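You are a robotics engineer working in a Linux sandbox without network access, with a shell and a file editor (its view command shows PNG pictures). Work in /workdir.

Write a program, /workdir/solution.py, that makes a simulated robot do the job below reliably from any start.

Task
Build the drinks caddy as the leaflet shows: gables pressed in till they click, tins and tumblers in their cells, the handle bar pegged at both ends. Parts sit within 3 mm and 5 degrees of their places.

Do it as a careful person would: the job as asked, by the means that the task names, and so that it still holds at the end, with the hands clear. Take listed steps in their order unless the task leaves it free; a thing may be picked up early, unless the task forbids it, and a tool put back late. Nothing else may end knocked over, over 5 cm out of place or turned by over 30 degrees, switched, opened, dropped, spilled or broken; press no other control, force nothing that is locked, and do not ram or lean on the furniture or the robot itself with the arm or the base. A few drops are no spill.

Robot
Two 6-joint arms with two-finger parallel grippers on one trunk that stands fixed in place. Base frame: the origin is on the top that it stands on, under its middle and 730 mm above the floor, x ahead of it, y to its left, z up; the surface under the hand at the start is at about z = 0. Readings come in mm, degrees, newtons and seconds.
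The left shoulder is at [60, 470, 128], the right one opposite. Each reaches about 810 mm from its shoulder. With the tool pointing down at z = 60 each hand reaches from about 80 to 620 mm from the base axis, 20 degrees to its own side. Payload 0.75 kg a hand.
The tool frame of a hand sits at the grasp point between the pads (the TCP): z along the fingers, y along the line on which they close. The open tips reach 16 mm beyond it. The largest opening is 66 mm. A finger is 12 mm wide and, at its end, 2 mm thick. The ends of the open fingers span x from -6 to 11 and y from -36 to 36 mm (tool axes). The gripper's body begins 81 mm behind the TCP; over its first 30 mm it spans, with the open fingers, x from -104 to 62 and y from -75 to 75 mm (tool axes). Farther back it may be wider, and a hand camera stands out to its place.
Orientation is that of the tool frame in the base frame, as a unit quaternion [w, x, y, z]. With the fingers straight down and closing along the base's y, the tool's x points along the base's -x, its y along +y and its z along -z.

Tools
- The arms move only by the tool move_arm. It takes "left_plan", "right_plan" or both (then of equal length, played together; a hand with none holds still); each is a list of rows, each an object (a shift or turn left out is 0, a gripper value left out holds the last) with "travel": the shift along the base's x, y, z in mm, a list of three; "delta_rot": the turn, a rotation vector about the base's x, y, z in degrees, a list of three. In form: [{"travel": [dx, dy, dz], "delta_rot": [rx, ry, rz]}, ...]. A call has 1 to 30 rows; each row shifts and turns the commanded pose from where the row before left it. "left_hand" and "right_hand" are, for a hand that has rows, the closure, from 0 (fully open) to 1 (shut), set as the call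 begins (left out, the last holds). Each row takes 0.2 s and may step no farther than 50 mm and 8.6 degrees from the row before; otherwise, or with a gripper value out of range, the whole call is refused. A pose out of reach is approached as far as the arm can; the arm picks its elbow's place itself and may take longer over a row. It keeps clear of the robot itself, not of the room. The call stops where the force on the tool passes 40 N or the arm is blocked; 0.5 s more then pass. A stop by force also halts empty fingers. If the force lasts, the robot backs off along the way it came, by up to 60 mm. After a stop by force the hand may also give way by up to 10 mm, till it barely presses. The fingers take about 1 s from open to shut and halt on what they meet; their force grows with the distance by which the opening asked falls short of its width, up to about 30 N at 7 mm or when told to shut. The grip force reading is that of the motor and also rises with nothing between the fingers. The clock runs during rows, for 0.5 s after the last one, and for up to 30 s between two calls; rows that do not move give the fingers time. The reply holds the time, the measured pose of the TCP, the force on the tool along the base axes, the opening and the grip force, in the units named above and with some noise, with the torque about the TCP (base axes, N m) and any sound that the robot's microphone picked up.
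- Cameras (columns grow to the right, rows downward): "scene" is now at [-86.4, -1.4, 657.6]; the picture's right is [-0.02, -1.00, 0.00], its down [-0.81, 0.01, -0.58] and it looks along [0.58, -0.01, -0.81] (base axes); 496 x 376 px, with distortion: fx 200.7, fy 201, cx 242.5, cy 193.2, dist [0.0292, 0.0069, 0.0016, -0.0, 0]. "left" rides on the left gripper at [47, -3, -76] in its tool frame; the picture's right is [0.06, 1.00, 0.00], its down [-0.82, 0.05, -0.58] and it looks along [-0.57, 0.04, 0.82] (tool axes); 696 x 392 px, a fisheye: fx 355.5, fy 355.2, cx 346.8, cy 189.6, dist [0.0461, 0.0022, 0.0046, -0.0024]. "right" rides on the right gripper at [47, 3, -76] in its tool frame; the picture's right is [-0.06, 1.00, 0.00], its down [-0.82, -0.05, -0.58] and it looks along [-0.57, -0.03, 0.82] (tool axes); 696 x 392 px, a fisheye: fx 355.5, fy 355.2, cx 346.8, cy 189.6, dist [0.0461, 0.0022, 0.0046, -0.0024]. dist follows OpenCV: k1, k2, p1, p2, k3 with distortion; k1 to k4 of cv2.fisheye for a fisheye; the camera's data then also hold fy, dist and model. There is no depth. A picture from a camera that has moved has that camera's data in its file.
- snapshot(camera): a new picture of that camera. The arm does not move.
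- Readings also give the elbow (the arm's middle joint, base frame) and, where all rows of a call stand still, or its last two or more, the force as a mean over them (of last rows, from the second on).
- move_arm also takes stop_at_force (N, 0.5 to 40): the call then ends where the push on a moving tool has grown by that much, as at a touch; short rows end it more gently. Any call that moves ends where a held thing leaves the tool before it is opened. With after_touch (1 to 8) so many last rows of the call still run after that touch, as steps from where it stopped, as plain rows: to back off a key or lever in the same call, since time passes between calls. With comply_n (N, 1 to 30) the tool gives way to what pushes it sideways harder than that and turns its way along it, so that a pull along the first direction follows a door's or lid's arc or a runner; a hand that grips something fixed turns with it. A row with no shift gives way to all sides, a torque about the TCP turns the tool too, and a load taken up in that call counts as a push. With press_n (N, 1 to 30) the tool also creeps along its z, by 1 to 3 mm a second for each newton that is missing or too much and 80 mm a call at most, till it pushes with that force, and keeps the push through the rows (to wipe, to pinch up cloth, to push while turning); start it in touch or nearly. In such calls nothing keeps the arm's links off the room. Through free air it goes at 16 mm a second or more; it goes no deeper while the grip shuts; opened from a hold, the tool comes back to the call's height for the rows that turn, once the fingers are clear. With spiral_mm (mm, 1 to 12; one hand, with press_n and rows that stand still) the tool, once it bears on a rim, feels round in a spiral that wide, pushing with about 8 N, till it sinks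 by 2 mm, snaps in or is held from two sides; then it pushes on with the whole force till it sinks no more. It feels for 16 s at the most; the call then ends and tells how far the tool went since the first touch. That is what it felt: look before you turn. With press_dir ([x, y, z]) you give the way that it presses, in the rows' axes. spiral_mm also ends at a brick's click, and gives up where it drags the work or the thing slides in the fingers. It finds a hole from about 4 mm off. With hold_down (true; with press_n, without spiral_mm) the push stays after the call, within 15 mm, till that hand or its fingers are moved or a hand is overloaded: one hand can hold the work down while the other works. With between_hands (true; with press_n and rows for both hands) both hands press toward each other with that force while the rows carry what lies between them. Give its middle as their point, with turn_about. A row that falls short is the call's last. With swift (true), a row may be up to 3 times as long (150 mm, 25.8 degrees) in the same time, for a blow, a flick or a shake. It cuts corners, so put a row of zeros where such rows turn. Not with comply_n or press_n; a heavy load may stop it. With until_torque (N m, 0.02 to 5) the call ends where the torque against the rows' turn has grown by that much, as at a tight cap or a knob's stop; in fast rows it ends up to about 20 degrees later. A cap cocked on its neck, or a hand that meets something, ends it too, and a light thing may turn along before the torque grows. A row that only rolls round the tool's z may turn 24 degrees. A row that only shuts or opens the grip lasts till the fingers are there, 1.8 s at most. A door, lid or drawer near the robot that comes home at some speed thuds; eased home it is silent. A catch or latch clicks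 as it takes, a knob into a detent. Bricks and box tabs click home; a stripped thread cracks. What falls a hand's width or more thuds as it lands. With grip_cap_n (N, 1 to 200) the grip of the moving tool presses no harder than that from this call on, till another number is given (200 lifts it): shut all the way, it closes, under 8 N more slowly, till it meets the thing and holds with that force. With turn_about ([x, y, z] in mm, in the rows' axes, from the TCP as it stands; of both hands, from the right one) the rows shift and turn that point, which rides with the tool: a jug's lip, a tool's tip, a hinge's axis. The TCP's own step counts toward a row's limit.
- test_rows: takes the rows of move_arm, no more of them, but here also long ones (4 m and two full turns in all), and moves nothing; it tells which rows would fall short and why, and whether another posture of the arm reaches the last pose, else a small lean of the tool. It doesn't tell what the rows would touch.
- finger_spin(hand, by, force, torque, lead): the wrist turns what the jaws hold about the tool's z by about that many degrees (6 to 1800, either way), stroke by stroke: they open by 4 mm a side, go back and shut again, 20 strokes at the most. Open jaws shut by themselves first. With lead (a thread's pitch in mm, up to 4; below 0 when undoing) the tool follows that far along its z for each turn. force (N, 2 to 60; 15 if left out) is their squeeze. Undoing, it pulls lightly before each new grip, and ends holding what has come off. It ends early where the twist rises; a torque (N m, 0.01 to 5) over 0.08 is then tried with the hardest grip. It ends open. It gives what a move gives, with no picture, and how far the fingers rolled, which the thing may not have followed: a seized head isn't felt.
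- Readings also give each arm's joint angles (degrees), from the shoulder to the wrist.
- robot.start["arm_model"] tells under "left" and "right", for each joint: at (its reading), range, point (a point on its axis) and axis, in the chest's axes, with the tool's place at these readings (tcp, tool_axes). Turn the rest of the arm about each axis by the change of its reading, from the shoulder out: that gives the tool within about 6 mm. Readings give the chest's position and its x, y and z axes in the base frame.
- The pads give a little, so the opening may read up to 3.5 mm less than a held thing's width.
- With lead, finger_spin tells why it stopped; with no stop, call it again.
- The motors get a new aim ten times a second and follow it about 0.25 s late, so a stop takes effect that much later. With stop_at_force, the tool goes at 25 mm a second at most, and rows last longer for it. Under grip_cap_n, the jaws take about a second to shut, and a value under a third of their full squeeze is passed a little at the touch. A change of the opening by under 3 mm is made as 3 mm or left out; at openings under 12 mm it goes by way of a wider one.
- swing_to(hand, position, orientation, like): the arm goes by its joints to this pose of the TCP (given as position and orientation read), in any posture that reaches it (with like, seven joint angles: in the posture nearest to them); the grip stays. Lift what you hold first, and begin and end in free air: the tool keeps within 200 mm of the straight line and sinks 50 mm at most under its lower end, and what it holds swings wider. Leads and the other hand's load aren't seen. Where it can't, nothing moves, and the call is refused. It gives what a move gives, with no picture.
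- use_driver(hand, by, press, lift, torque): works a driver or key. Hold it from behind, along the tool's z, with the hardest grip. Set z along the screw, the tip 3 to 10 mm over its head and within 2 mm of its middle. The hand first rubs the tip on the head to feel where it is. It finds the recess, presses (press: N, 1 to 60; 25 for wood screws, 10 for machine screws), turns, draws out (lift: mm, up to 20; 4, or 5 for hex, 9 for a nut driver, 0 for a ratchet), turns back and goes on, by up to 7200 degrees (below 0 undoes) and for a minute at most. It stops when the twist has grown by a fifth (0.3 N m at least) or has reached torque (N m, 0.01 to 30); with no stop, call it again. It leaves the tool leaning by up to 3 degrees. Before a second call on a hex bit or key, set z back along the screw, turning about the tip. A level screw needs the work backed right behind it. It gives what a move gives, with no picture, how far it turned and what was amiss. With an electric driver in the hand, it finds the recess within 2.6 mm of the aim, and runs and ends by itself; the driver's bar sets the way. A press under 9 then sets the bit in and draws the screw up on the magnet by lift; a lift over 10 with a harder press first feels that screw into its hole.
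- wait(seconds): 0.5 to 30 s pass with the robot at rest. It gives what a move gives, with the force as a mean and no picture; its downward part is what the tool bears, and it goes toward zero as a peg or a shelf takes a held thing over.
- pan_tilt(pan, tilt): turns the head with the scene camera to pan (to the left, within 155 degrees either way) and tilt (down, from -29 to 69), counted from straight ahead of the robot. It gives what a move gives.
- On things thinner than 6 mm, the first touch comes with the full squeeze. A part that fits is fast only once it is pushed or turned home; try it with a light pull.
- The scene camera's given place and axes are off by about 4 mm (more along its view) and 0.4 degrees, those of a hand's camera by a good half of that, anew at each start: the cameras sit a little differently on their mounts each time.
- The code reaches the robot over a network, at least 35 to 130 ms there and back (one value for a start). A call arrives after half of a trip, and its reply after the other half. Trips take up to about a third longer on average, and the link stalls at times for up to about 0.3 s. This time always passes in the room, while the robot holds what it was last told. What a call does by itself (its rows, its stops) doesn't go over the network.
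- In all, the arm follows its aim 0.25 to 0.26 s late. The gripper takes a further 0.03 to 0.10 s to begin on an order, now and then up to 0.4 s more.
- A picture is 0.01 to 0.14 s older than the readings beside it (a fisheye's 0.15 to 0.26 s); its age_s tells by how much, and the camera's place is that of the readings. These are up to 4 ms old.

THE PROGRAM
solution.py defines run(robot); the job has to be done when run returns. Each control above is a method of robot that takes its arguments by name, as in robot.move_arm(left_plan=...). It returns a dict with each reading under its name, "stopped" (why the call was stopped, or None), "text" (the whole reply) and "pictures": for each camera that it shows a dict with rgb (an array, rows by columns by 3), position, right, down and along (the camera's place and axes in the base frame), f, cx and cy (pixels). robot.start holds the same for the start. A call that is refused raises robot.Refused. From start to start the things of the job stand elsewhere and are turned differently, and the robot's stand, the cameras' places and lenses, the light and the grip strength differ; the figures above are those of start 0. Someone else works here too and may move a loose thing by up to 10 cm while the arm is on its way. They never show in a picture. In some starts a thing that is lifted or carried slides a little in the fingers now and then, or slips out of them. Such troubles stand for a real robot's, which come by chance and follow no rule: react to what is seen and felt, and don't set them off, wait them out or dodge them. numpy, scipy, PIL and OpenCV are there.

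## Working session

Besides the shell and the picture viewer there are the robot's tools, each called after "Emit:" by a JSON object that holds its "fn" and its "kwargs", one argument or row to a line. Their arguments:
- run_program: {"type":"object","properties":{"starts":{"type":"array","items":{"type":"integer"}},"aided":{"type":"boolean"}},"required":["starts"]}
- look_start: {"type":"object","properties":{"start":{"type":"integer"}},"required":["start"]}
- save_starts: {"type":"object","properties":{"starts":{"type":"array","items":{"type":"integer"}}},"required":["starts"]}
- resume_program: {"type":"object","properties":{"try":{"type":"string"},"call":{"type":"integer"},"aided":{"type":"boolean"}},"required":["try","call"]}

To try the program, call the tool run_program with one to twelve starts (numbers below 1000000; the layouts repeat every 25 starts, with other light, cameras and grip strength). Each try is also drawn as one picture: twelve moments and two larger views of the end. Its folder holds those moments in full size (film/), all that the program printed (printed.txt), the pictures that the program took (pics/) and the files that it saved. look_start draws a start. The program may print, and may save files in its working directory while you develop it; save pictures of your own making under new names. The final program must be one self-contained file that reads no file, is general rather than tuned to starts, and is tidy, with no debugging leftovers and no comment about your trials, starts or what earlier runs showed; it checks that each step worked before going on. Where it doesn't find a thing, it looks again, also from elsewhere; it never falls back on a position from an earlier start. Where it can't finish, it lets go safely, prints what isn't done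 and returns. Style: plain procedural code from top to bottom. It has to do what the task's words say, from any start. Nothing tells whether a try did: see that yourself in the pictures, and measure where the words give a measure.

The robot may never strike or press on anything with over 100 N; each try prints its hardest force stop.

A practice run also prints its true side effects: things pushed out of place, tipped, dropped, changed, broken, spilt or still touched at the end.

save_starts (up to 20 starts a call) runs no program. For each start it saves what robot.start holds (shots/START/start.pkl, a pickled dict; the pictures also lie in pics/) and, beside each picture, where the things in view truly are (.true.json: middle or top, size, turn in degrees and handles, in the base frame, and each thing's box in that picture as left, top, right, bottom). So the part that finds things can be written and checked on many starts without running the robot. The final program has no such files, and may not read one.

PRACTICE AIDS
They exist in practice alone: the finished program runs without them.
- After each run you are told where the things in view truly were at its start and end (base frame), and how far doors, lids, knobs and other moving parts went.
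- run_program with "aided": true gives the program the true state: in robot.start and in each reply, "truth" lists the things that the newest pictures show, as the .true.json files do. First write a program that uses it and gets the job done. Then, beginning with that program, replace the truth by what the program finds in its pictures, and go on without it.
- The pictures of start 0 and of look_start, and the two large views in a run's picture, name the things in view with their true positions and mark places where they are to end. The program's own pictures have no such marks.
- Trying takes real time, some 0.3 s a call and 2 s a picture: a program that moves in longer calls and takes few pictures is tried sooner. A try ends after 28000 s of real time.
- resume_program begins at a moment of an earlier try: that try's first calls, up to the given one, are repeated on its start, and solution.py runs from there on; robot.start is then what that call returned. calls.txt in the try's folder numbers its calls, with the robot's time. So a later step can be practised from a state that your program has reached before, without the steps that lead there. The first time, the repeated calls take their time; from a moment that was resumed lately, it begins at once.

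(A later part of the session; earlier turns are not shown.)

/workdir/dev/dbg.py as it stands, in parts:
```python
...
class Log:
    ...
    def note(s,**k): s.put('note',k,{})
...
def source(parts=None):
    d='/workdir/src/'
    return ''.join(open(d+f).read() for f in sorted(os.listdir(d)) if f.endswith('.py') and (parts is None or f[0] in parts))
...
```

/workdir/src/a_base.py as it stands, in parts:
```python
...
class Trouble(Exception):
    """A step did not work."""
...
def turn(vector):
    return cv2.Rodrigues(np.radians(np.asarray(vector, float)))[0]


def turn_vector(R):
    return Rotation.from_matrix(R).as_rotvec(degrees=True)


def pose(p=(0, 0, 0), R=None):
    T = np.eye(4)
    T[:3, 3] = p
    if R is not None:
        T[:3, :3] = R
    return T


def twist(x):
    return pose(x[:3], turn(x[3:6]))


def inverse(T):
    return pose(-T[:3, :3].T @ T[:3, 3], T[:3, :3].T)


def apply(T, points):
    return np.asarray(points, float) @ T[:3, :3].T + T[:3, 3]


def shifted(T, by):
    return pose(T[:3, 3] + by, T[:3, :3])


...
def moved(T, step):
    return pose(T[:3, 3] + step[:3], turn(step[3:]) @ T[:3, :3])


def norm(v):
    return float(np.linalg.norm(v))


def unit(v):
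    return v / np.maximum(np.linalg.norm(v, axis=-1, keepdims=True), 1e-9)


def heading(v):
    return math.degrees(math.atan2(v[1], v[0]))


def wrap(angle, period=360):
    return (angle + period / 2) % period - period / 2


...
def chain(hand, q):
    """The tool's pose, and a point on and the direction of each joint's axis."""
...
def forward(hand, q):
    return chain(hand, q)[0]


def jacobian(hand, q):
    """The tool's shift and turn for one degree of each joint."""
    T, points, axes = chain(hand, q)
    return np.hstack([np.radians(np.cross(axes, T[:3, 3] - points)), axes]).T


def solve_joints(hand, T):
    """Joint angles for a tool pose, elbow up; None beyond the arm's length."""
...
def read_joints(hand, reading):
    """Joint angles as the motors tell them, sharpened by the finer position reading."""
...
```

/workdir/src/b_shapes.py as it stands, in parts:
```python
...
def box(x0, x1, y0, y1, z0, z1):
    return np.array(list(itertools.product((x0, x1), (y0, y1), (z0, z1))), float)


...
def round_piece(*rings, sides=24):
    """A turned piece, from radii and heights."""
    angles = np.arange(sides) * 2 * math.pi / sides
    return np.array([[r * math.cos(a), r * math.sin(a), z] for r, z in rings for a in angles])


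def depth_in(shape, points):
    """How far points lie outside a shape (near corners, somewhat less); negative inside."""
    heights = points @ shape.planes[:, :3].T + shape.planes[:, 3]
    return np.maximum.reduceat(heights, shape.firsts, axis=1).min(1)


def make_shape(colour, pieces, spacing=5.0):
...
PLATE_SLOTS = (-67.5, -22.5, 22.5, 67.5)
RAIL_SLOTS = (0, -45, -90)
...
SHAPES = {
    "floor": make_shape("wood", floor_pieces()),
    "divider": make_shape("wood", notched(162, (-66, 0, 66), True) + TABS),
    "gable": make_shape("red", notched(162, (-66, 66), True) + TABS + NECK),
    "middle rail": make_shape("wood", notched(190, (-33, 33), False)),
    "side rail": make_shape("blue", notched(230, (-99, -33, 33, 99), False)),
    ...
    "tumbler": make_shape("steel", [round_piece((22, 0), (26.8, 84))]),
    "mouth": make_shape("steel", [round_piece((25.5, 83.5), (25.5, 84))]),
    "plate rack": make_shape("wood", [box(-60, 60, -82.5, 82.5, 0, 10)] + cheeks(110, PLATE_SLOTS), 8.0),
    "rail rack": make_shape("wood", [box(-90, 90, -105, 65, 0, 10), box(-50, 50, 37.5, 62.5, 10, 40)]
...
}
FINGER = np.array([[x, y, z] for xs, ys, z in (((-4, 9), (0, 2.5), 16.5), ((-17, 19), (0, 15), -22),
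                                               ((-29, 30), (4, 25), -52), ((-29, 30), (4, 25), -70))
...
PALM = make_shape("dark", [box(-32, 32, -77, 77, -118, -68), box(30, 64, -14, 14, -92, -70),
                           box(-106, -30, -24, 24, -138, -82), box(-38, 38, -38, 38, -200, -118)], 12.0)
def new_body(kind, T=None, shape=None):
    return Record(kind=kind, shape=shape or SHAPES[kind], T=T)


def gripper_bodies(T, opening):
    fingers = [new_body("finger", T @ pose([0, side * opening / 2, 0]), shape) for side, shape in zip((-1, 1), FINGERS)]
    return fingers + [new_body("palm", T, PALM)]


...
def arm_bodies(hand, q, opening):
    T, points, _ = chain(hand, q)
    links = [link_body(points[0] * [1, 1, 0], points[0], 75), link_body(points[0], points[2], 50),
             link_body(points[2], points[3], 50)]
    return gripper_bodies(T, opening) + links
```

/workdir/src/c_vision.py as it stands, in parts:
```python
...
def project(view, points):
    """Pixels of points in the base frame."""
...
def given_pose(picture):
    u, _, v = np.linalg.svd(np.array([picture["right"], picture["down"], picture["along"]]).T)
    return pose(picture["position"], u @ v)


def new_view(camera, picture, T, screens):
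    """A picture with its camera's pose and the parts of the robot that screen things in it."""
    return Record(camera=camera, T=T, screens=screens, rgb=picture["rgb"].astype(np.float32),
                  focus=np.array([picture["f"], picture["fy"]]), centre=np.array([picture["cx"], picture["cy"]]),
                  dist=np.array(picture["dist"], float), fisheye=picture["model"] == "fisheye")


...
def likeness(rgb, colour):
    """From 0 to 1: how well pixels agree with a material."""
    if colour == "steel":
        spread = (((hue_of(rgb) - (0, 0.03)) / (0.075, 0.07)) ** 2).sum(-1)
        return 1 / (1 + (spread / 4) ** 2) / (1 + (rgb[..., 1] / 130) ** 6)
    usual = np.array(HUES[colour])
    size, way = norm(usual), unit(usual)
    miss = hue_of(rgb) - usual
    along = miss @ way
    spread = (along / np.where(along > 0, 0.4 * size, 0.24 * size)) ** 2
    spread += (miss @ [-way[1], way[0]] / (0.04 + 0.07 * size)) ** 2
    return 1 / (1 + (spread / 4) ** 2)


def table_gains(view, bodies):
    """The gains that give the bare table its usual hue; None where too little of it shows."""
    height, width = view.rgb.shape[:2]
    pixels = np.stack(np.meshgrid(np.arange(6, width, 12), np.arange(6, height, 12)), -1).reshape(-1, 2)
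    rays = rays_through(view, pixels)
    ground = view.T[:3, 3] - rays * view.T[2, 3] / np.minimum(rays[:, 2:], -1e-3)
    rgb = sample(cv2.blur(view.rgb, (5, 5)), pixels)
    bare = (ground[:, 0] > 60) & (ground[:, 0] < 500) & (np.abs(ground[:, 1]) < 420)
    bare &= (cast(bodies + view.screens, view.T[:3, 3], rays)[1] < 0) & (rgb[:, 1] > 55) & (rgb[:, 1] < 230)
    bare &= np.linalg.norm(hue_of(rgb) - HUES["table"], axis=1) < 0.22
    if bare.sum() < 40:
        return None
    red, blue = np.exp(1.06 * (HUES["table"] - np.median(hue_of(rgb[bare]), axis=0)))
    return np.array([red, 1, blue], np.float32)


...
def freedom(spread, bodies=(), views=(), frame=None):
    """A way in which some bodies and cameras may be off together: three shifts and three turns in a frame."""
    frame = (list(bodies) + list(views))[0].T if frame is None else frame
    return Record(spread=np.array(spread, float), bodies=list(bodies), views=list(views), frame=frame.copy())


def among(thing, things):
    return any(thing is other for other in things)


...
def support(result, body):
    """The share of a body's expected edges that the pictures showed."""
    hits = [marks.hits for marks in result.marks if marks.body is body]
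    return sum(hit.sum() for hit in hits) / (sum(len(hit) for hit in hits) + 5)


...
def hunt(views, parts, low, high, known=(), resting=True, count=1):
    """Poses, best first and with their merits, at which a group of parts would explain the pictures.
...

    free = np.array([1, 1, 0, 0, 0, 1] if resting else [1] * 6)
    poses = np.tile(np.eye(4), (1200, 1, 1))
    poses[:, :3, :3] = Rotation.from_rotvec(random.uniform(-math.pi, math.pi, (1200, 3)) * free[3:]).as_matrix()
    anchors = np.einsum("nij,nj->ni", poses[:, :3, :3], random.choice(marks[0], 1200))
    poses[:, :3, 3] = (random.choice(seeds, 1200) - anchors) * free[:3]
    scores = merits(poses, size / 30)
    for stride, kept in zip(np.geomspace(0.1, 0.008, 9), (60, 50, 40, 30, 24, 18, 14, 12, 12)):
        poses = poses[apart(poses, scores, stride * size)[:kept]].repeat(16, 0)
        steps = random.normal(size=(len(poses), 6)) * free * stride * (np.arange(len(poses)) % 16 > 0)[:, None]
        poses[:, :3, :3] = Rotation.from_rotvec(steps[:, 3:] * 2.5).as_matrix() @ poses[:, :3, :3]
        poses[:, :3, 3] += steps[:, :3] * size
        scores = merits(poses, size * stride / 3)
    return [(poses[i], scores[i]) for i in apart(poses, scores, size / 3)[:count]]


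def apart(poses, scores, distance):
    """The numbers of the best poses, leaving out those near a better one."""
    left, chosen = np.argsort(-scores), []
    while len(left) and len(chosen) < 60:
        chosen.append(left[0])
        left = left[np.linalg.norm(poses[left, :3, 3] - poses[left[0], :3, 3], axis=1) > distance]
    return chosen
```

View /workdir/v/a.png

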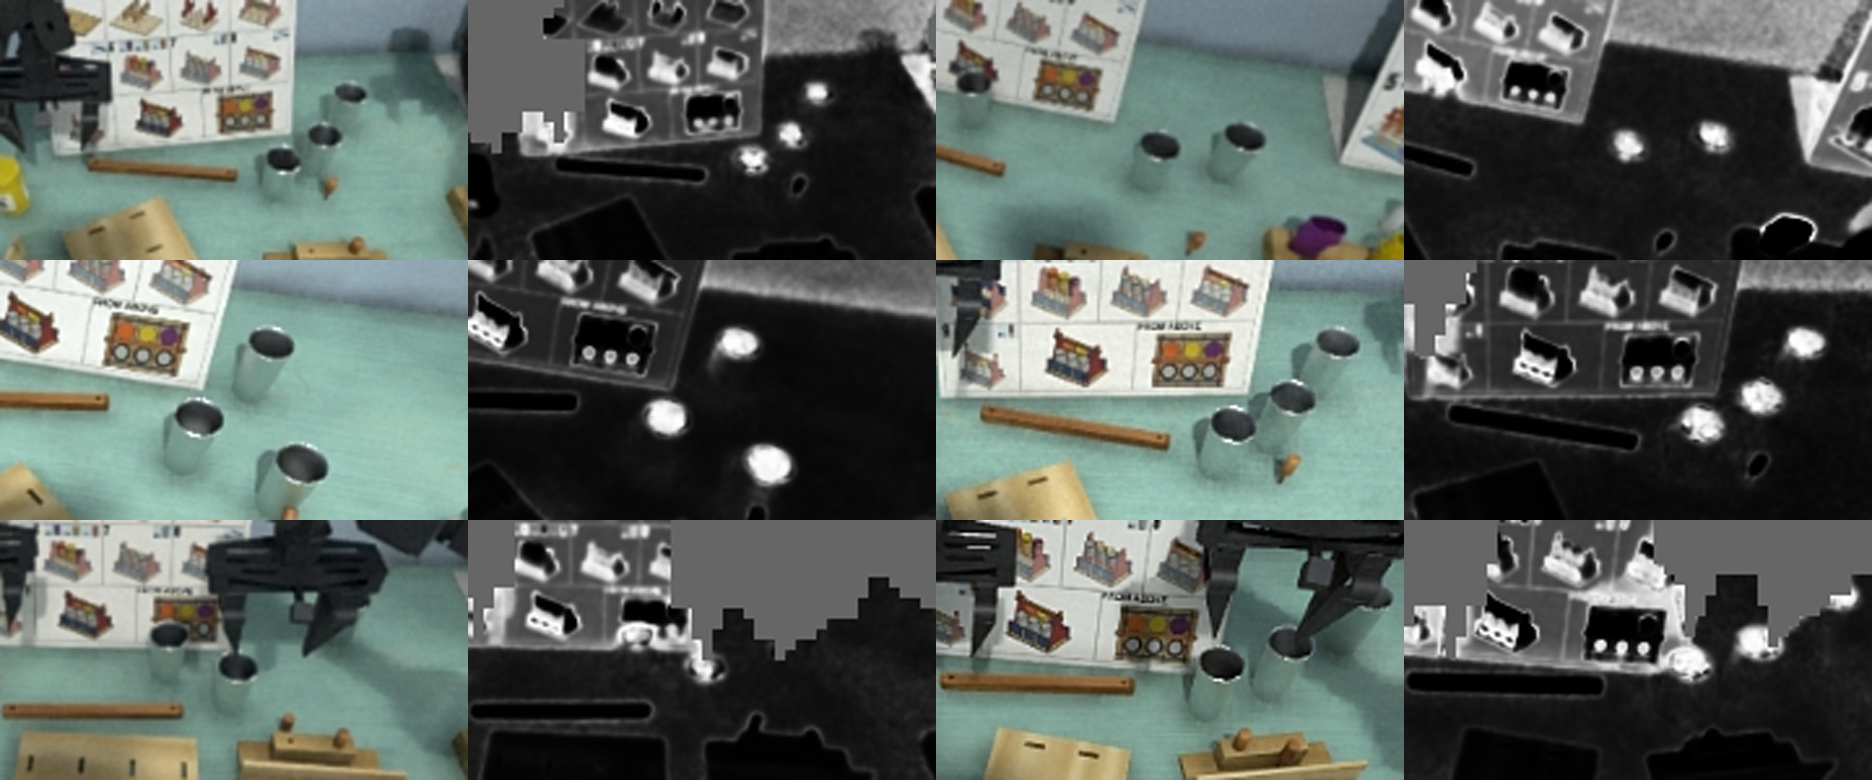

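```bash
cd /workdir; cat > src/d_motion.py <<'E'


# ---------------------------------------------------------------- moving
#
# Each joint rests somewhere in a band round its command: it trails by its friction and hangs by its
# share of the weight. The commands lead by that much, and a Kalman filter learns the amounts:
# sag (6), friction (6) and the error of the book-kept command (6).

SAG = np.array([0.0, 0.65, 0.15, 0.0, 0.3, 0.0])
FRICTION = np.array([0.22, 0.95, 0.6, 0.2, 0.28, 0.2])
LAG_SPREAD = np.r_[0.03, 0.3, 0.2, 0.05, 0.15, 0.03, 0.06, 0.25, 0.15, 0.06, 0.08, 0.06, 1.5, 1.5, 2, 0.1, 0.1, 0.1]
FULL_OPENING = 66.0


def new_arm(hand, reading):
    q = read_joints(hand, reading)
    start = forward(hand, q)
    level = start[:3, :3] @ turn(turn_vector(start[:3, :3].T @ DOWN).clip(-1, 1))
    return Record(hand=hand, q=q, command=pose(start[:3, 3] + 4 * UP, level), side=np.zeros(6),
                  lag=np.r_[SAG, FRICTION, np.zeros(6)], lag_cov=np.diag(LAG_SPREAD ** 2),
                  offsets=np.zeros(6), mount=np.eye(4), camera=inverse(start) @ given_pose(reading["pictures"][hand]),
                  opening=reading[hand + "_grip_width"], force=np.zeros(3), holds=None, grip=None)


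def tool(arm):
    """Where the tool truly is."""
    return forward(arm.hand, arm.q + arm.offsets)


def carry(arm):
    if arm.holds:
        arm.holds.T = tool(arm) @ inverse(arm.grip)


def take_reading(job, reading):
    for arm in job.arms.values():
        arm.q = read_joints(arm.hand, reading)
        arm.opening = reading[arm.hand + "_grip_width"]
        arm.force = np.array(reading[arm.hand + "_force"])
        carry(arm)
    return reading


def weight_share(q):
    """How the weight's lever on each joint compares with that at a middling reach."""
    lever = 0.55 * math.sin(math.radians(q[1] + 11)) + 0.45 * math.sin(math.radians(q[1] + q[2]))
    return np.array([1, max(lever, 0.3) / 0.75, 1, 1, 1, 1])


def command_for(arm, q, side):
    """The command under which the joints come to rest at q, when they get there from that side."""
    lead = (side * arm.lag[6:12] - arm.lag[:6]) * weight_share(q)
    return moved(forward(arm.hand, q + lead), -arm.lag[12:])


def learn_lag(arm, sliding, noise):
    """Updates the lag model from the joints that were sliding when the arm came to rest."""
    aimed = solve_joints(arm.hand, moved(arm.command, arm.lag[12:]))
    if aimed is None:
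        return
    share = weight_share(arm.q)
    arm.lag_cov += np.diag((0.12 * LAG_SPREAD) ** 2)
    H = np.hstack([np.diag(share), -np.diag(share * arm.side), np.linalg.inv(jacobian(arm.hand, arm.q))])
    miss = wrap(arm.q - aimed) - H[:, :12] @ arm.lag[:12]
    spread = np.where(sliding, noise * np.array([1, 1.5, 1.5, 1, 1, 1]), 3 * FRICTION)
    gain = arm.lag_cov @ H.T @ np.linalg.inv(H @ arm.lag_cov @ H.T + np.diag(spread ** 2))
    arm.lag = arm.lag + gain @ miss
    arm.lag[6:12] = arm.lag[6:12].clip(0.3 * FRICTION, 2.5 * FRICTION)
    arm.lag_cov = arm.lag_cov - gain @ H @ arm.lag_cov


def send(job, arm, commands, still=0, **options):
    """Plays a list of commanded poses; returns the last reading."""
    rows, last = [], arm.command
    for command in commands:
        step = gap(last, command)
        count = int(max(norm(step[:3]) / 49, norm(step[3:]) / 8.5)) + 1
        rows += [step / count] * count
        last = command
    rows += [np.zeros(6)] * still
    for batch in np.array_split(rows, math.ceil(len(rows) / 30)):
        plan = [{"travel": row[:3].tolist(), "delta_rot": row[3:].tolist()} for row in batch]
        reading = take_reading(job, job.robot.move_arm(**{arm.hand + "_plan": plan}, **options))
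        for row in batch:
            arm.command = moved(arm.command, row)
        if reading["stopped"] or "press_n" in options:
            lose_command(arm)
            break
    return reading


def lose_command(arm):
    """After a stop, the command lies about where the tool is."""
    arm.command = forward(arm.hand, arm.q)
    arm.lag[12:] = 0
    arm.lag_cov[12:, :] = arm.lag_cov[:, 12:] = 0
    arm.lag_cov[12:, 12:] = np.diag([6, 6, 8, 1, 1, 1.0]) ** 2


def eased(size):
    """The shares of a way at which rows end, easing in and out; at full speed it would take size rows."""
    count = math.ceil(size) + (2 if size > 1 else 0)
    speeds = np.minimum(1, np.minimum(np.arange(1, count + 1) / 2, np.arange(count, 0, -1) ** 2 / 6))
    return np.cumsum(speeds) / speeds.sum()


def joints_for(hand, T, spare=0.0):
    """Joint angles for a pose, or None unless it lies within reach with that many degrees to spare."""
    q = solve_joints(hand, T)
    return q if q is not None and (q > JOINT_LOW + spare).all() and (q < JOINT_HIGH - spare).all() else None


def line(hand, A, B, pace):
    """Joint angles, a row apart, on the straight way from A to B."""
    step = gap(A, B)
    size = max(norm(step[:3]) / pace, norm(step[3:]) / min(7.5, pace / 3), 0.1)
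    path = [joints_for(hand, moved(A, step * share)) for share in eased(size)]
    if any(q is None for q in path):
        raise Trouble(f"a pose is out of the {hand} arm's reach")
    return path


def sweep(hand, a, b, pace):
    """Joint angles, a row apart, on the even way from one posture to another."""
    spots = np.array([forward(hand, a + (b - a) * share)[:3, 3] for share in np.linspace(0, 1, 5)])
    length = np.linalg.norm(np.diff(spots, axis=0), axis=1).sum()
    turned = max(np.abs(b - a).max(), norm(gap(forward(hand, a), forward(hand, b))[3:]))
    return [a + (b - a) * share for share in eased(max(length / pace, turned / 7.5, 0.1))]


def follow(job, arm, path, still=1, free=True, **options):
    """Leads the arm through true joint angles. With free, it touches nothing and the lag is learnt."""
    commands, before, start = [], arm.q, arm.q
    for q in np.array(path) - arm.offsets:
        change = q - before
        sliding = np.abs(change) > 0.025
        arm.side = np.where(sliding, np.sign(change), arm.side)
        commands.append(command_for(arm, q, arm.side))
        before = q
    reading = send(job, arm, commands, still, **options)
    if free and still and not reading["stopped"]:
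        learn_lag(arm, sliding & (np.abs(arm.q - start) > 0.08), 0.05 + 0.03 * min(3, np.abs(change).max()))
    return reading


def go(job, arm, target, pace=30, **options):
    return follow(job, arm, line(arm.hand, tool(arm), target, pace), **options)


def settle(job, arm, target, within=0.5, tries=4):
    """Goes to a pose in free air and corrects till the tool is there."""
    for _ in range(tries):
        miss = gap(tool(arm), target)
        if norm(miss[:3]) < within and norm(miss[3:]) < within * 0.7:
            return True
        if go(job, arm, target, pace=20, still=2)["stopped"]:
            return False
    return norm(gap(tool(arm), target)[:3]) < 2 * within


def closure(arm, width):
    return {arm.hand + "_hand": min(1.0, max(0.0, 1 - width / FULL_OPENING))}


def set_opening(job, arm, width, **options):
    return send(job, arm, [], 1, **closure(arm, width), **options)


# ---------------------------------------------------------------- keeping clear

POST = make_shape("dark", [round_piece((60, 0), (60, 30), sides=8), box(-130, 40, -40, 40, 30, 700)], 0)
PALM_POINTS = np.vstack([PALM.marks[PALM.marks[:, 2] > -150],
                         list(itertools.product((-18, 0, 18), range(-64, 65, 16), [-68]))])
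LINK_SPOTS = np.linspace(0, 1, 7)[:, None]
CELL, CORNER = 10.0, np.array([-250.0, -900.0])


def hand_points(opening, held=None, grip=None):
    """Points on a hand, and on what it holds, in the tool's frame."""
    points = [apply(finger.T, finger.shape.marks) for finger in gripper_bodies(np.eye(4), opening)[:2]] + [PALM_POINTS]
    if held:
        points.append(apply(inverse(grip), held.shape.marks[::3]))
    return np.vstack(points)


def obstacles(job, arm, but=()):
    other = job.arms[OTHER[arm.hand]]
    return ([body for body in job.bodies if body.T is not None and body is not arm.holds and not among(body, but)]
            + arm_bodies(other.hand, other.q + other.offsets, other.opening) + [new_body("post", np.eye(4), POST)])


def room_for(job, points, radii, bodies, enough):
    """The least distance, up to enough, from some balls to the table, to those bodies and to strange things."""
    cells = ((points[:, :2] - CORNER) / CELL).round().astype(int).clip(0, np.array(job.heights.shape) - 1)
    room = min(enough, (points[:, 2] - radii - job.heights[cells[:, 0], cells[:, 1]]).min())
    for body in bodies:
        corners = apply(body.T, body.shape.corners)
        slack = (radii + enough)[:, None]
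        near = np.flatnonzero(((points > corners.min(0) - slack) & (points < corners.max(0) + slack)).all(1))
        if len(near):
            wary = 12 if body.shape.colour == "dark" else 0
            depth = depth_in(body.shape, apply(inverse(body.T), points[near]))
            room = min(room, (depth - radii[near]).min() - wary)
    return room


def clearance(job, hand, path, points, bodies, enough=30.0):
    """The least room that an arm has on a path, with those points in its tool's frame."""
    balls, radii = [], []
    for q in path:
        T, joints, _ = chain(hand, q)
        limbs = np.vstack([joints[2] + LINK_SPOTS * (joints[3] - joints[2]), apply(T, [[0, 0, -160]])])
        balls += [apply(T, points), limbs]
        radii += [np.zeros(len(points)), np.full(len(limbs), 42.0)]
    balls, radii = np.vstack(balls), np.concatenate(radii)
    gripper = balls[radii == 0] - SHOULDER[hand]
    own_base = np.maximum(np.hypot(gripper[:, 0], gripper[:, 1]) - 80, gripper[:, 2] - 50).min()
    return min(own_base, room_for(job, balls, radii, bodies, enough))


def raised(hand, q, level):
    """The posture with the tool lifted to a level, and drawn in if it has to be."""
    T = forward(hand, q)
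    inward = unit((SHOULDER[hand] - T[:3, 3]) * [1, 1, 0])
    for pull in range(0, 200, 25):
        lifted = joints_for(hand, shifted(T, max(0, level - T[2, 3]) * UP + pull * inward), 3)
        if lifted is not None and np.abs(lifted - q).max() < 90:
            return lifted
    return q


def route(job, arm, goal, margin):
    """Joint angles, a row apart, on a free way to a posture."""
    hand, start, bodies = arm.hand, arm.q + arm.offsets, obstacles(job, arm)
    points = hand_points(arm.opening, arm.holds, arm.grip)
    at_ends = [min(margin, clearance(job, hand, [q], points, bodies)) for q in (start, goal)]
    levels = (0, 150, 190, 230, 270, 310, 360)
    random = np.random.default_rng(2)
    plans = [[raised(hand, start, level), raised(hand, goal, level)] for level in levels]
    for _ in range(40):
        middle = ((start + goal) / 2 + random.normal(size=6) * [20, 15, 15, 10, 10, 30]).clip(JOINT_LOW + 8, JOINT_HIGH - 8)
        plans.append([raised(hand, q, random.choice(levels[1:])) for q in (start, middle, goal)])
    for plan in plans:
        stops = [start] + plan + [goal]
        legs = [(a, b) for a, b in zip(stops, stops[1:]) if np.abs(b - a).max() > 0.01] or [(start, goal)]
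        path = np.array([q for a, b in legs for q in sweep(hand, a, b, 18)])
        spots = np.array([forward(hand, q)[:3, 3] for q in path])
        leaving, arriving = (np.linalg.norm(spots - spots[end], axis=1) < 70 for end in (0, -1))
        stretches = ((~leaving & ~arriving, margin), (leaving & ~arriving, at_ends[0] - 1),
                     (arriving & ~leaving, at_ends[1] - 1), (leaving & arriving, min(at_ends) - 1))
        if all(clearance(job, hand, path[part], points, bodies, margin) >= need for part, need in stretches if part.any()):
            return [q for a, b in legs for q in sweep(hand, a, b, 34 if arm.holds else 44)]
    raise Trouble(f"the {hand} arm finds no free way")


def travel(job, arm, target, **options):
    """Takes the tool to a pose by a free way."""
    goal = joints_for(arm.hand, target)
    if goal is None:
        raise Trouble(f"a pose is out of the {arm.hand} arm's reach")
    if follow(job, arm, route(job, arm, goal, job.margin), **options)["stopped"]:
        raise Trouble(f"the {arm.hand} arm was stopped on its way")


def park(job, arm):
    """Takes an arm out of the way, and out of the head camera's view of the work."""
    side = np.sign(SHOULDER[arm.hand][1])
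    home = pose([270, side * 440, 330], rz(-side * 20) @ ry(-15) @ DOWN)
    if norm(gap(tool(arm), home)[:3]) > 30:
        travel(job, arm, home)
E
cat > src/e_looking.py <<'E'


# ---------------------------------------------------------------- looking

def placed_bodies(job):
    return [body for body in job.bodies if body.T is not None]


def group_of(job, base):
    """A body with all that stands on or in it."""
    return [base] + [body for body in job.bodies if body.base is base]


def camera_pose(arm, q, offsets, mount):
    return forward(arm.hand, q + offsets) @ arm.camera @ mount


def look(job, camera):
    """Takes a picture, balanced so that the table has its usual colour."""
    picture = job.robot.snapshot(camera=camera)["pictures"][camera]
    screens = []
    if camera == "scene":
        T = job.head_error @ given_pose(picture)
    else:
        arm = job.arms[camera]
        arm.q = solve_joints(camera, given_pose(picture) @ inverse(arm.camera))
        T = camera_pose(arm, arm.q, arm.offsets, arm.mount)
        carry(arm)
    for arm in job.arms.values():
        parts = arm_bodies(arm.hand, arm.q + arm.offsets, arm.opening)
        screens += parts[:2] if arm.hand == camera else parts
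    view = new_view(camera, picture, T, screens)
    gains = table_gains(view, placed_bodies(job))
    if gains is not None:
        job.gains[camera].append(gains)
    if job.gains[camera]:
        view.rgb *= np.median(job.gains[camera][-9:], axis=0)
    return view


def viewpoint(arm, target, azimuth, dip, distance):
    """The tool's pose from which its camera sees a point between the open fingers."""
    R = rz(azimuth) @ ry(dip - 65) @ DOWN
    eye = target - distance * R @ ry(-25) @ UP
    return pose(eye - R @ arm.camera[:3, 3], R)


def viewpoints(job, arm, target, dips, distances, azimuths=range(0, 360, 20)):
    """The viewpoints that an arm reaches."""
    found = []
    for azimuth, dip, distance in itertools.product(azimuths, dips, distances):
        T = viewpoint(arm, target, azimuth, dip, distance)
        q = joints_for(arm.hand, T, 8)
        if q is not None:
            found.append(Record(T=T, q=q, azimuth=azimuth, dip=dip, distance=distance))
    return found


def first_free(job, arm, choices, cost):
    """The cheapest of some viewpoints at which the arm has room."""
    points, bodies = hand_points(FULL_OPENING), obstacles(job, arm)
    for choice in sorted(choices, key=cost):
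        if clearance(job, arm.hand, [choice.q], points, bodies) >= job.margin:
            return choice
    return None


def look_from(job, arm, T):
    travel(job, arm, T, **closure(arm, FULL_OPENING))
    return look(job, arm.hand)


def effort(arm, q):
    return np.abs(q - arm.q).max()


# ---------------------------------------------------------------- calibrating
#
# The motors read each joint with a constant error, and each camera sits a little off its given place.
# Both follow from pictures of the caddy's floor, taken in very different postures.

CALIBRATION_SPREAD = np.r_[1.5, 0.7, 0.7, 2.5, 2, 2.5, 1.5, 1.5, 1.5, 0.25, 0.25, 0.25]


def sight_floor(job, arm, rough):
    """Measures the hand camera's pose against the floor; None if the floor does not show well."""
    view, floor = look(job, arm.hand), job.floor
    if rough:
        reach = np.array([170, 170, 0])
        found = hunt([view], [new_body("floor", pose(12 * UP))], floor.T[:3, 3] - reach, floor.T[:3, 3] + reach)
        if not found:
            return None
        seen = min((found[0][0] @ pose(12 * UP, rz(half)) for half in (0, 180)), key=lambda T: norm(gap(T, floor.T)[3:]))
        if norm(gap(seen, floor.T)[3:]) < 12:
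            view.T = floor.T @ inverse(seen) @ view.T
            for screen in view.screens:
                screen.T = floor.T @ inverse(seen) @ screen.T
    error = freedom([8, 8, 8, 3, 3, 3], views=[view], frame=floor.T)
    result = fit([view], [floor], placed_bodies(job), [error], (20, 8, 3, 3))
    if support(result, floor) < 0.55:
        return None
    cov = np.linalg.inv(result.information) * np.outer(error.spread, error.spread)
    cov += np.diag([0.3, 0.3, 0.3, 0.08, 0.08, 0.08]) ** 2
    return Record(hand=arm.hand, q=arm.q, T=inverse(floor.T) @ view.T, whiten=np.linalg.inv(np.linalg.cholesky(cov)))


def solve_calibration(job, sights):
    start = job.floor.T

    def unpack(x):
        errors = dict(zip(HANDS, x[:24].reshape(2, 12) * CALIBRATION_SPREAD))
        return errors, start @ pose([10 * x[24], 10 * x[25], 0], rz(3 * x[26]))

    def residuals(x):
        errors, floor = unpack(x)
        rows = [x]
        for sight in sights:
            error = errors[sight.hand]
            camera = camera_pose(job.arms[sight.hand], sight.q, error[:6], twist(error[6:]))
            rows.append(sight.whiten @ gap(np.eye(4), inverse(floor) @ camera @ inverse(sight.T)))
        return np.concatenate(rows)

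    errors, job.floor.T = unpack(least_squares(residuals, np.zeros(27), loss="soft_l1", f_scale=2.5).x)
    for hand, arm in job.arms.items():
        arm.offsets, arm.mount = errors[hand][:6], twist(errors[hand][6:])


def calibrate(job):
    sights = []
    for arm in job.arms.values():
        choices = viewpoints(job, arm, job.floor.T[:3, 3], (35, 50, 65, 80), (240, 300, 360))
        visited, taken = [], 0
        while taken < 7 and len(visited) < 12:
            def cost(choice):
                if not visited:
                    return effort(arm, choice.q) + 3 * abs(choice.dip - 60)
                novelty = min(norm((choice.q - q) * [2, 1, 1, 1, 1, 0.5]) for q in visited)
                return 0.25 * effort(arm, choice.q) - novelty
            choice = first_free(job, arm, choices, cost)
            if choice is None:
                break
            visited.append(choice.q)
            travel(job, arm, choice.T, still=2)
            sight = sight_floor(job, arm, rough=taken < 3)
            if sight:
                sights.append(sight)
                taken += 1
                solve_calibration(job, sights)
        if taken < 4:
            raise Trouble(f"the {arm.hand} camera does not see the caddy's floor")
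        park(job, arm)
E
cat > src/h_job.py <<'E'


# ---------------------------------------------------------------- the job

def new_job(robot):
    job = Record(robot=robot, arms={hand: new_arm(hand, robot.start) for hand in HANDS}, bodies=[], margin=30.0,
                 gains={camera: [] for camera in HANDS + ("scene",)}, head_error=np.eye(4),
                 heights=np.zeros((110, 180)))

    def add(kind, base=None, seat=None):
        job.bodies.append(Record(kind=kind, shape=SHAPES[kind], T=None, base=base, seat=seat, done=False))
        return job.bodies[-1]

    job.floor = add("floor")
    job.racks = [add("plate rack"), add("rail rack")]
    for kind, y in zip(("divider", "divider", "gable", "gable"), PLATE_SLOTS):
        add(kind, job.racks[0], pose([0, y, 21]))
    for kind, y in zip(("middle rail", "side rail", "side rail"), RAIL_SLOTS):
        add(kind, job.racks[1], pose([0, y, 10]))
    for kind in ("bar", "orange tin", "lemon tin", "berry tin", "tumbler", "tumbler", "tumbler", "peg", "peg"):
        add(kind)
    return job
E
python - <<'E'
p='/workdir/src/b_shapes.py'; s=open(p).read()
s=s.replace('''    "mouth": make_shape("steel", [round_piece((25.5, 83.5), (25.5, 84))]),
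''','')
s=s.replace('''FINGER = np''','''MOUTH = make_shape("steel", [round_piece((25.5, 83.5), (25.5, 84))])
LIDS = {kind: make_shape(SHAPES[kind].colour, [round_piece((26.5, 64), (26.5, 88))])
        for kind in ("orange tin", "lemon tin", "berry tin")}
FINGER = np''')
open(p,'w').write(s)
p='/workdir/src/c_vision.py'; s=open(p).read()
s=s.replace('return np.array([red, 1, blue], np.float32)','return np.array([red, 1, blue], np.float32) * 120 / np.median(rgb[bare, 1])')
s=s.replace('/ (1 + (rgb[..., 1] / 130) ** 6)','/ (1 + (rgb[..., 1] / 95) ** 6)')
s=s.replace('poses = poses[apart(poses, scores, stride * size)[:kept]]','poses = poses[apart(poses, scores, size * (stride if count == 1 else 0.3))[:kept]]')
open(p,'w').write(s)
E
cat > dev/build.py <<'E'
import sys; sys.path.insert(0,'/workdir/dev')
from dbg import source
s=source()
if len(sys.argv)>1:
    s="import os\nos.environ['OMP_NUM_THREADS']=os.environ['OPENBLAS_NUM_THREADS']='1'\n"+s+'\n\n'+open('/workdir/dev/hook.py').read()+'\n'.join(open(f).read() for f in sys.argv[1:] if f!='-')
open('/workdir/solution.py','w').write(s); compile(s,'s','exec')
E
cat > dev/hook.py <<'E'
import sys; sys.path.insert(0,'/workdir/dev')
import dbg,time,traceback,pickle
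cv2.setNumThreads(1)
DBG=Record(n=0,job=None,t=0)
def P(*a): print('[%d %.0f]'%(DBG.job.robot.n,DBG.t),*a,flush=True)
def show(view,res,scale=2,gain=1.15):
    im=cv2.resize((view.rgb*gain).clip(0,255).astype(np.uint8),None,fx=scale,fy=scale,interpolation=cv2.INTER_CUBIC)
    for m in res.marks:
        if m.view is view:
            for u,h in zip(project(view,m.points),m.hits):
                cv2.circle(im,tuple(int(c) for c in np.round(((u+.5)*scale-.5)*16)),14,(0,255,255) if h else (255,0,255),-1,cv2.LINE_AA,4)
    return im[::-1,::-1].copy() if view.fisheye else im
_fit=fit
def fit(views,bodies,scene,freedoms,*a,**k):
    r=_fit(views,bodies,scene,freedoms,*a,**k); DBG.n+=1
    who=sys._getframe(1).f_code.co_name; os.makedirs('fits',exist_ok=True)
    for i,v in enumerate(views): cv2.imwrite('fits/%03d_%d_%s.jpg'%(DBG.n,i,who),show(v,r)[...,::-1],[cv2.IMWRITE_JPEG_QUALITY,88])
    P('fit',DBG.n,who,' '.join('%s %.2f'%(b.kind,support(r,b)) for b in bodies),'maxerr %.1f'%np.abs(r.errors).max())
    return r
_take=take_reading
def take_reading(job,r):
    DBG.t=r['t']
    if r['stopped']: P('STOP',r['stopped'][:150])
    if r.get('sound'): P('SOUND',r['sound'])
    return _take(job,r)
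_look=look
def look(job,camera):
    v=_look(job,camera)
    job.robot.note(T=v.T,screens=[(b.kind,b.T) for b in v.screens],qs={h:a.q+a.offsets for h,a in job.arms.items()},op={h:a.opening for h,a in job.arms.items()},gain=np.median(job.gains[camera][-9:],axis=0),bodies=[(b.kind,b.T) for b in job.bodies],who=sys._getframe(1).f_code.co_name)
    return v
_new_job=new_job
def new_job(robot):
    DBG.job=_new_job(dbg.Log(robot)); return DBG.job
E
cat > dev/x1.py <<'E'
def run(robot):
    job=new_job(robot); t0=time.process_time()
    for a in job.arms.values(): park(job,a)
    v=look(job,'scene'); job.floor.seat=pose([0,0,12])
    for base in [job.floor]+job.racks:
        g=group_of(job,base); parts=[new_body(b.kind,b.seat if b.seat is not None else np.eye(4)) for b in g[::-1]]
        F=hunt([v],parts,[60,-470,0],[680,720,170 if base is job.racks[0] else 12 if base is job.floor else 60],placed_bodies(job))
        for b,p in zip(g[::-1],parts): b.T=F[0][0]@p.T
    for b in job.bodies:
        if b.kind in LIDS: b.T=hunt([v],[new_body('lid',np.eye(4),LIDS[b.kind])],[60,-300,64],[680,720,88],placed_bodies(job))[0][0]
    calibrate(job); job.margin=15
    for h,a in job.arms.items(): P(h,a.offsets,gap(np.eye(4),a.mount),a.lag)
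    P('floor',job.floor.T[:3,3],heading(job.floor.T[:3,0]),time.process_time()-t0)
    v=look(job,'scene')
    for h,ts in (('left',[job.racks[0].T[:3,3]+[170,0,50],job.racks[0].T[:3,3]+[0,0,50]]),('right',[job.racks[1].T[:3,3]+[200,0,50],job.racks[1].T[:3,3]+[70,0,30]])):
        a=job.arms[h]
        for t in ts:
            seen=[]
            for i in range(2):
                c=first_free(job,a,viewpoints(job,a,t,(50,65,80),(260,320)),lambda c:effort(a,c.q)*.2+abs(c.dip-65)-sum(min(90,abs(wrap(c.azimuth-z))) for z in seen))
                if c: seen.append(c.azimuth); look_from(job,a,c.T)
        park(job,a)
    P('cpu',time.process_time()-t0)
E
python dev/build.py dev/x1.py
```

```text
(no output)
```

Emit:
{"fn": "run_program", "kwargs": {
  "starts": [2,3]
}}

```text
start 2: the program ran to its end; ended at 127 s after 54 calls; force stops 0; side effects: none; picture: runs/008_start2/film.png
truly, at the start (base frame, mm): caddy floor middle [283.0, 25.0, 6.0], turned -92.0 degrees; divider middle [329.0, 314.0, 41.0], turned -96.0 degrees; side rail middle [202.0, -231.0, 35.0], turned -93.0 degrees; handle peg middle [372.0, -210.0, 26.0], turned -68.0 degrees; divider middle [325.0, 269.0, 41.0], turned -96.0 degrees; side rail middle [247.0, -233.0, 35.0], turned -93.0 degrees; handle peg middle [340.0, -268.0, 40.0], turned 87.0 degrees; middle rail middle [292.0, -236.0, 35.0], turned -93.0 degrees; handle bar middle [407.0, 47.0, 8.0], turned -89.0 degrees; orange powder tin middle [509.0, 313.0, 44.0], turned -83.0 degrees; steel tumbler middle [484.0, -56.0, 42.0], turned 22.0 degrees; lemon powder tin middle [469.0, 234.0, 44.0], turned -17.0 degrees; steel tumbler middle [429.0, -144.0, 42.0], turned 75.0 degrees; berry powder tin middle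 [544.0, 400.0, 44.0], turned 131.0 degrees; steel tumbler middle [566.0, -322.0, 42.0], turned 78.0 degrees; gable middle [338.0, 403.0, 89.0], turned -96.0 degrees
truly, at the end (base frame, mm): caddy floor middle [283.0, 25.0, 6.0], turned -92.0 degrees; divider middle [329.0, 314.0, 41.0], turned -96.0 degrees; side rail middle [202.0, -231.0, 35.0], turned -93.0 degrees; handle peg middle [372.0, -210.0, 26.0], turned -68.0 degrees; divider middle [325.0, 269.0, 41.0], turned -96.0 degrees; side rail middle [247.0, -233.0, 35.0], turned -93.0 degrees; handle peg middle [340.0, -268.0, 40.0], turned 87.0 degrees; middle rail middle [292.0, -236.0, 35.0], turned -93.0 degrees; handle bar middle [407.0, 47.0, 8.0], turned -89.0 degrees; orange powder tin middle [509.0, 313.0, 44.0], turned -83.0 degrees; steel tumbler middle [484.0, -56.0, 42.0], turned 22.0 degrees; lemon powder tin middle [469.0, 234.0, 44.0], turned -17.0 degrees; steel tumbler middle [429.0, -144.0, 42.0], turned 75.0 degrees; berry powder tin middle [544.0, 400.0, 44.0], turned 131.0 degrees; steel tumbler middle [566.0, -322.0, 42.0], turned 78.0 degrees; gable middle [338.0, 403.0, 89.0], turned -96.0 degrees
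[5 13] fit 1 sight_floor floor 0.89 maxerr 0.5
[7 18] fit 2 sight_floor floor 0.95 maxerr 0.2
[10 27] fit 3 sight_floor floor 0.95 maxerr 0.1
[12 32] fit 4 sight_floor floor 0.93 maxerr 0.0
[14 37] fit 5 sight_floor floor 0.98 maxerr 0.1
[16 40] fit 6 sight_floor floor 0.97 maxerr 0.1
[18 45] fit 7 sight_floor floor 0.93 maxerr 0.1
[22 59] fit 8 sight_floor floor 0.90 maxerr 0.6
[24 64] fit 9 sight_floor floor 0.94 maxerr 0.3
[26 69] fit 10 sight_floor floor 0.96 maxerr 0.1
[28 73] fit 11 sight_floor floor 0.96 maxerr 0.1
[30 78] fit 12 sight_floor floor 0.90 maxerr 0.1
[32 83] fit 13 sight_floor floor 0.97 maxerr 0.0
[34 90] fit 14 sight_floor floor 0.89 maxerr 0.1
[35 96] left [ 0.89  0.01 -0.15 -1.69  0.87  0.6 ] [ 0.8  -0.63 -0.92 -0.33  0.02 -0.  ] [-0.03  1.22  0.12 -0.04  0.72 -0.04  0.07  0.98  0.32  0.12  0.32  0.31  1.69 -0.96  3.29 -0.27 -0.16 -0.02]
[35 96] right [-0.68 -0.19  0.26  1.52 -0.2  -2.84] [-1.58  1.33 -1.84 -0.25  0.08  0.06] [-0.    1.34  0.31  0.13  0.37 -0.02  0.07  1.    0.45  0.09  0.26  0.12 -0.23 -0.75  4.29  0.11 -0.13  0.08]
[35 96] floor [283.35  25.38  12.  ] 88.50270369487778 11.553171067
[54 127] cpu 12.136760502

start 3: the program ran to its end; ended at 116 s after 52 calls; force stops 0; side effects: none; picture: runs/008_start3/film.png
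truly, at the start (base frame, mm): caddy floor middle [261.0, 191.0, 6.0], turned -124.0 degrees; divider middle [307.0, 467.0, 41.0], turned -67.0 degrees; side rail middle [155.0, -90.0, 35.0], turned -79.0 degrees; handle peg middle [395.0, -49.0, 26.0], turned 154.0 degrees; divider middle [324.0, 426.0, 41.0], turned -67.0 degrees; side rail middle [199.0, -82.0, 35.0], turned -79.0 degrees; handle peg middle [310.0, -116.0, 40.0], turned -130.0 degrees; middle rail middle [243.0, -73.0, 35.0], turned -79.0 degrees; handle bar middle [457.0, 204.0, 8.0], turned 102.0 degrees; orange powder tin middle [476.0, 465.0, 44.0], turned 164.0 degrees; steel tumbler middle [487.0, 22.0, 42.0], turned 85.0 degrees; lemon powder tin middle [487.0, 377.0, 44.0], turned -165.0 degrees; steel tumbler middle [413.0, -175.0, 42.0], turned 83.0 degrees; berry powder tin middle [472.0, 618.0, 44.0], turned 138.0 degrees; steel tumbler middle [619.0, -127.0, 42.0], turned -111.0 degrees; gable middle [272.0, 550.0, 89.0], turned -67.0 degrees
truly, at the end (base frame, mm): caddy floor middle [261.0, 191.0, 6.0], turned -124.0 degrees; divider middle [307.0, 467.0, 41.0], turned -67.0 degrees; side rail middle [155.0, -90.0, 35.0], turned -79.0 degrees; handle peg middle [395.0, -49.0, 26.0], turned 154.0 degrees; divider middle [324.0, 426.0, 41.0], turned -67.0 degrees; side rail middle [199.0, -82.0, 35.0], turned -79.0 degrees; handle peg middle [310.0, -116.0, 40.0], turned -130.0 degrees; middle rail middle [243.0, -73.0, 35.0], turned -79.0 degrees; handle bar middle [457.0, 204.0, 8.0], turned 102.0 degrees; orange powder tin middle [476.0, 465.0, 44.0], turned 164.0 degrees; steel tumbler middle [487.0, 22.0, 42.0], turned 85.0 degrees; lemon powder tin middle [487.0,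 377.0, 44.0], turned -165.0 degrees; steel tumbler middle [413.0, -175.0, 42.0], turned 83.0 degrees; berry powder tin middle [472.0, 618.0, 44.0], turned 138.0 degrees; steel tumbler middle [619.0, -127.0, 42.0], turned -111.0 degrees; gable middle [272.0, 550.0, 89.0], turned -67.0 degrees
[5 14] fit 1 sight_floor floor 0.87 maxerr 0.1
[7 20] fit 2 sight_floor floor 0.93 maxerr 1.0
[9 27] fit 3 sight_floor floor 0.97 maxerr 0.6
[11 31] fit 4 sight_floor floor 0.92 maxerr 0.3
[13 36] fit 5 sight_floor floor 0.93 maxerr 0.1
[15 43] fit 6 sight_floor floor 0.97 maxerr 0.2
[17 47] fit 7 sight_floor floor 0.96 maxerr 0.3
[20 58] fit 8 sight_floor floor 0.93 maxerr 1.3
[22 62] fit 9 sight_floor floor 0.89 maxerr 0.2
[24 65] fit 10 sight_floor floor 0.98 maxerr 0.3
[26 69] fit 11 sight_floor floor 0.97 maxerr 0.2
[28 74] fit 12 sight_floor floor 0.97 maxerr 0.1
[30 77] fit 13 sight_floor floor 0.97 maxerr 0.1
[32 80] fit 14 sight_floor floor 0.97 maxerr 0.0
[33 85] left [ 0.14  0.41 -0.07 -0.59  0.44 -0.  ] [-3.95 -1.31 -3.06 -0.13  0.09  0.14] [-0.04  1.26  0.33  0.01  0.2  -0.04  0.22  0.92  0.3   0.23  0.08  0.18 -0.31 -0.01 -0.6  -0.04 -0.13  0.02]
[33 85] right [ 0.94  0.49 -0.03 -2.7  -0.06  0.64] [ 0.3   2.17  1.17  0.01 -0.12 -0.09] [ 0.07  1.34  0.47  0.13 -0.02  0.07  0.18  1.02  0.41  0.14  0.15  0.23  0.82 -2.72  8.56  0.26  0.29  0.39]
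[33 85] floor [257.92 190.9   12.  ] 56.32456731042643 11.229975363
[52 116] cpu 11.802838532
```

```bash
cd /workdir; sed -i "s/^def P(\*a).*/def P(*a):\n    with open('log.txt','a') as f: print('[%d %.0f]'%(DBG.job.robot.n,DBG.t),*a,file=f)/" dev/hook.py
python - <<'E'
s=open('/workdir/dev/x1.py').read()
s=s.replace("    v=look(job,'scene')\n    for h,ts","""    v=look(job,'scene')
    for a in job.arms.values():
        for i in range(7):
            cs=viewpoints(job,a,job.floor.T[:3,3],(30,45,60,75,90),(200,240,300)); rng=np.random.default_rng(i)
            c=first_free(job,a,cs,lambda c:rng.random()); travel(job,a,c.T,still=2); look(job,a.hand)
        for w in (45,25,10,66): set_opening(job,a,w); look(job,a.hand)
        park(job,a)
    for h,ts""")
open('/workdir/dev/x1.py','w').write(s)
E
python dev/build.py dev/x1.py
```

```text
(no output)
```

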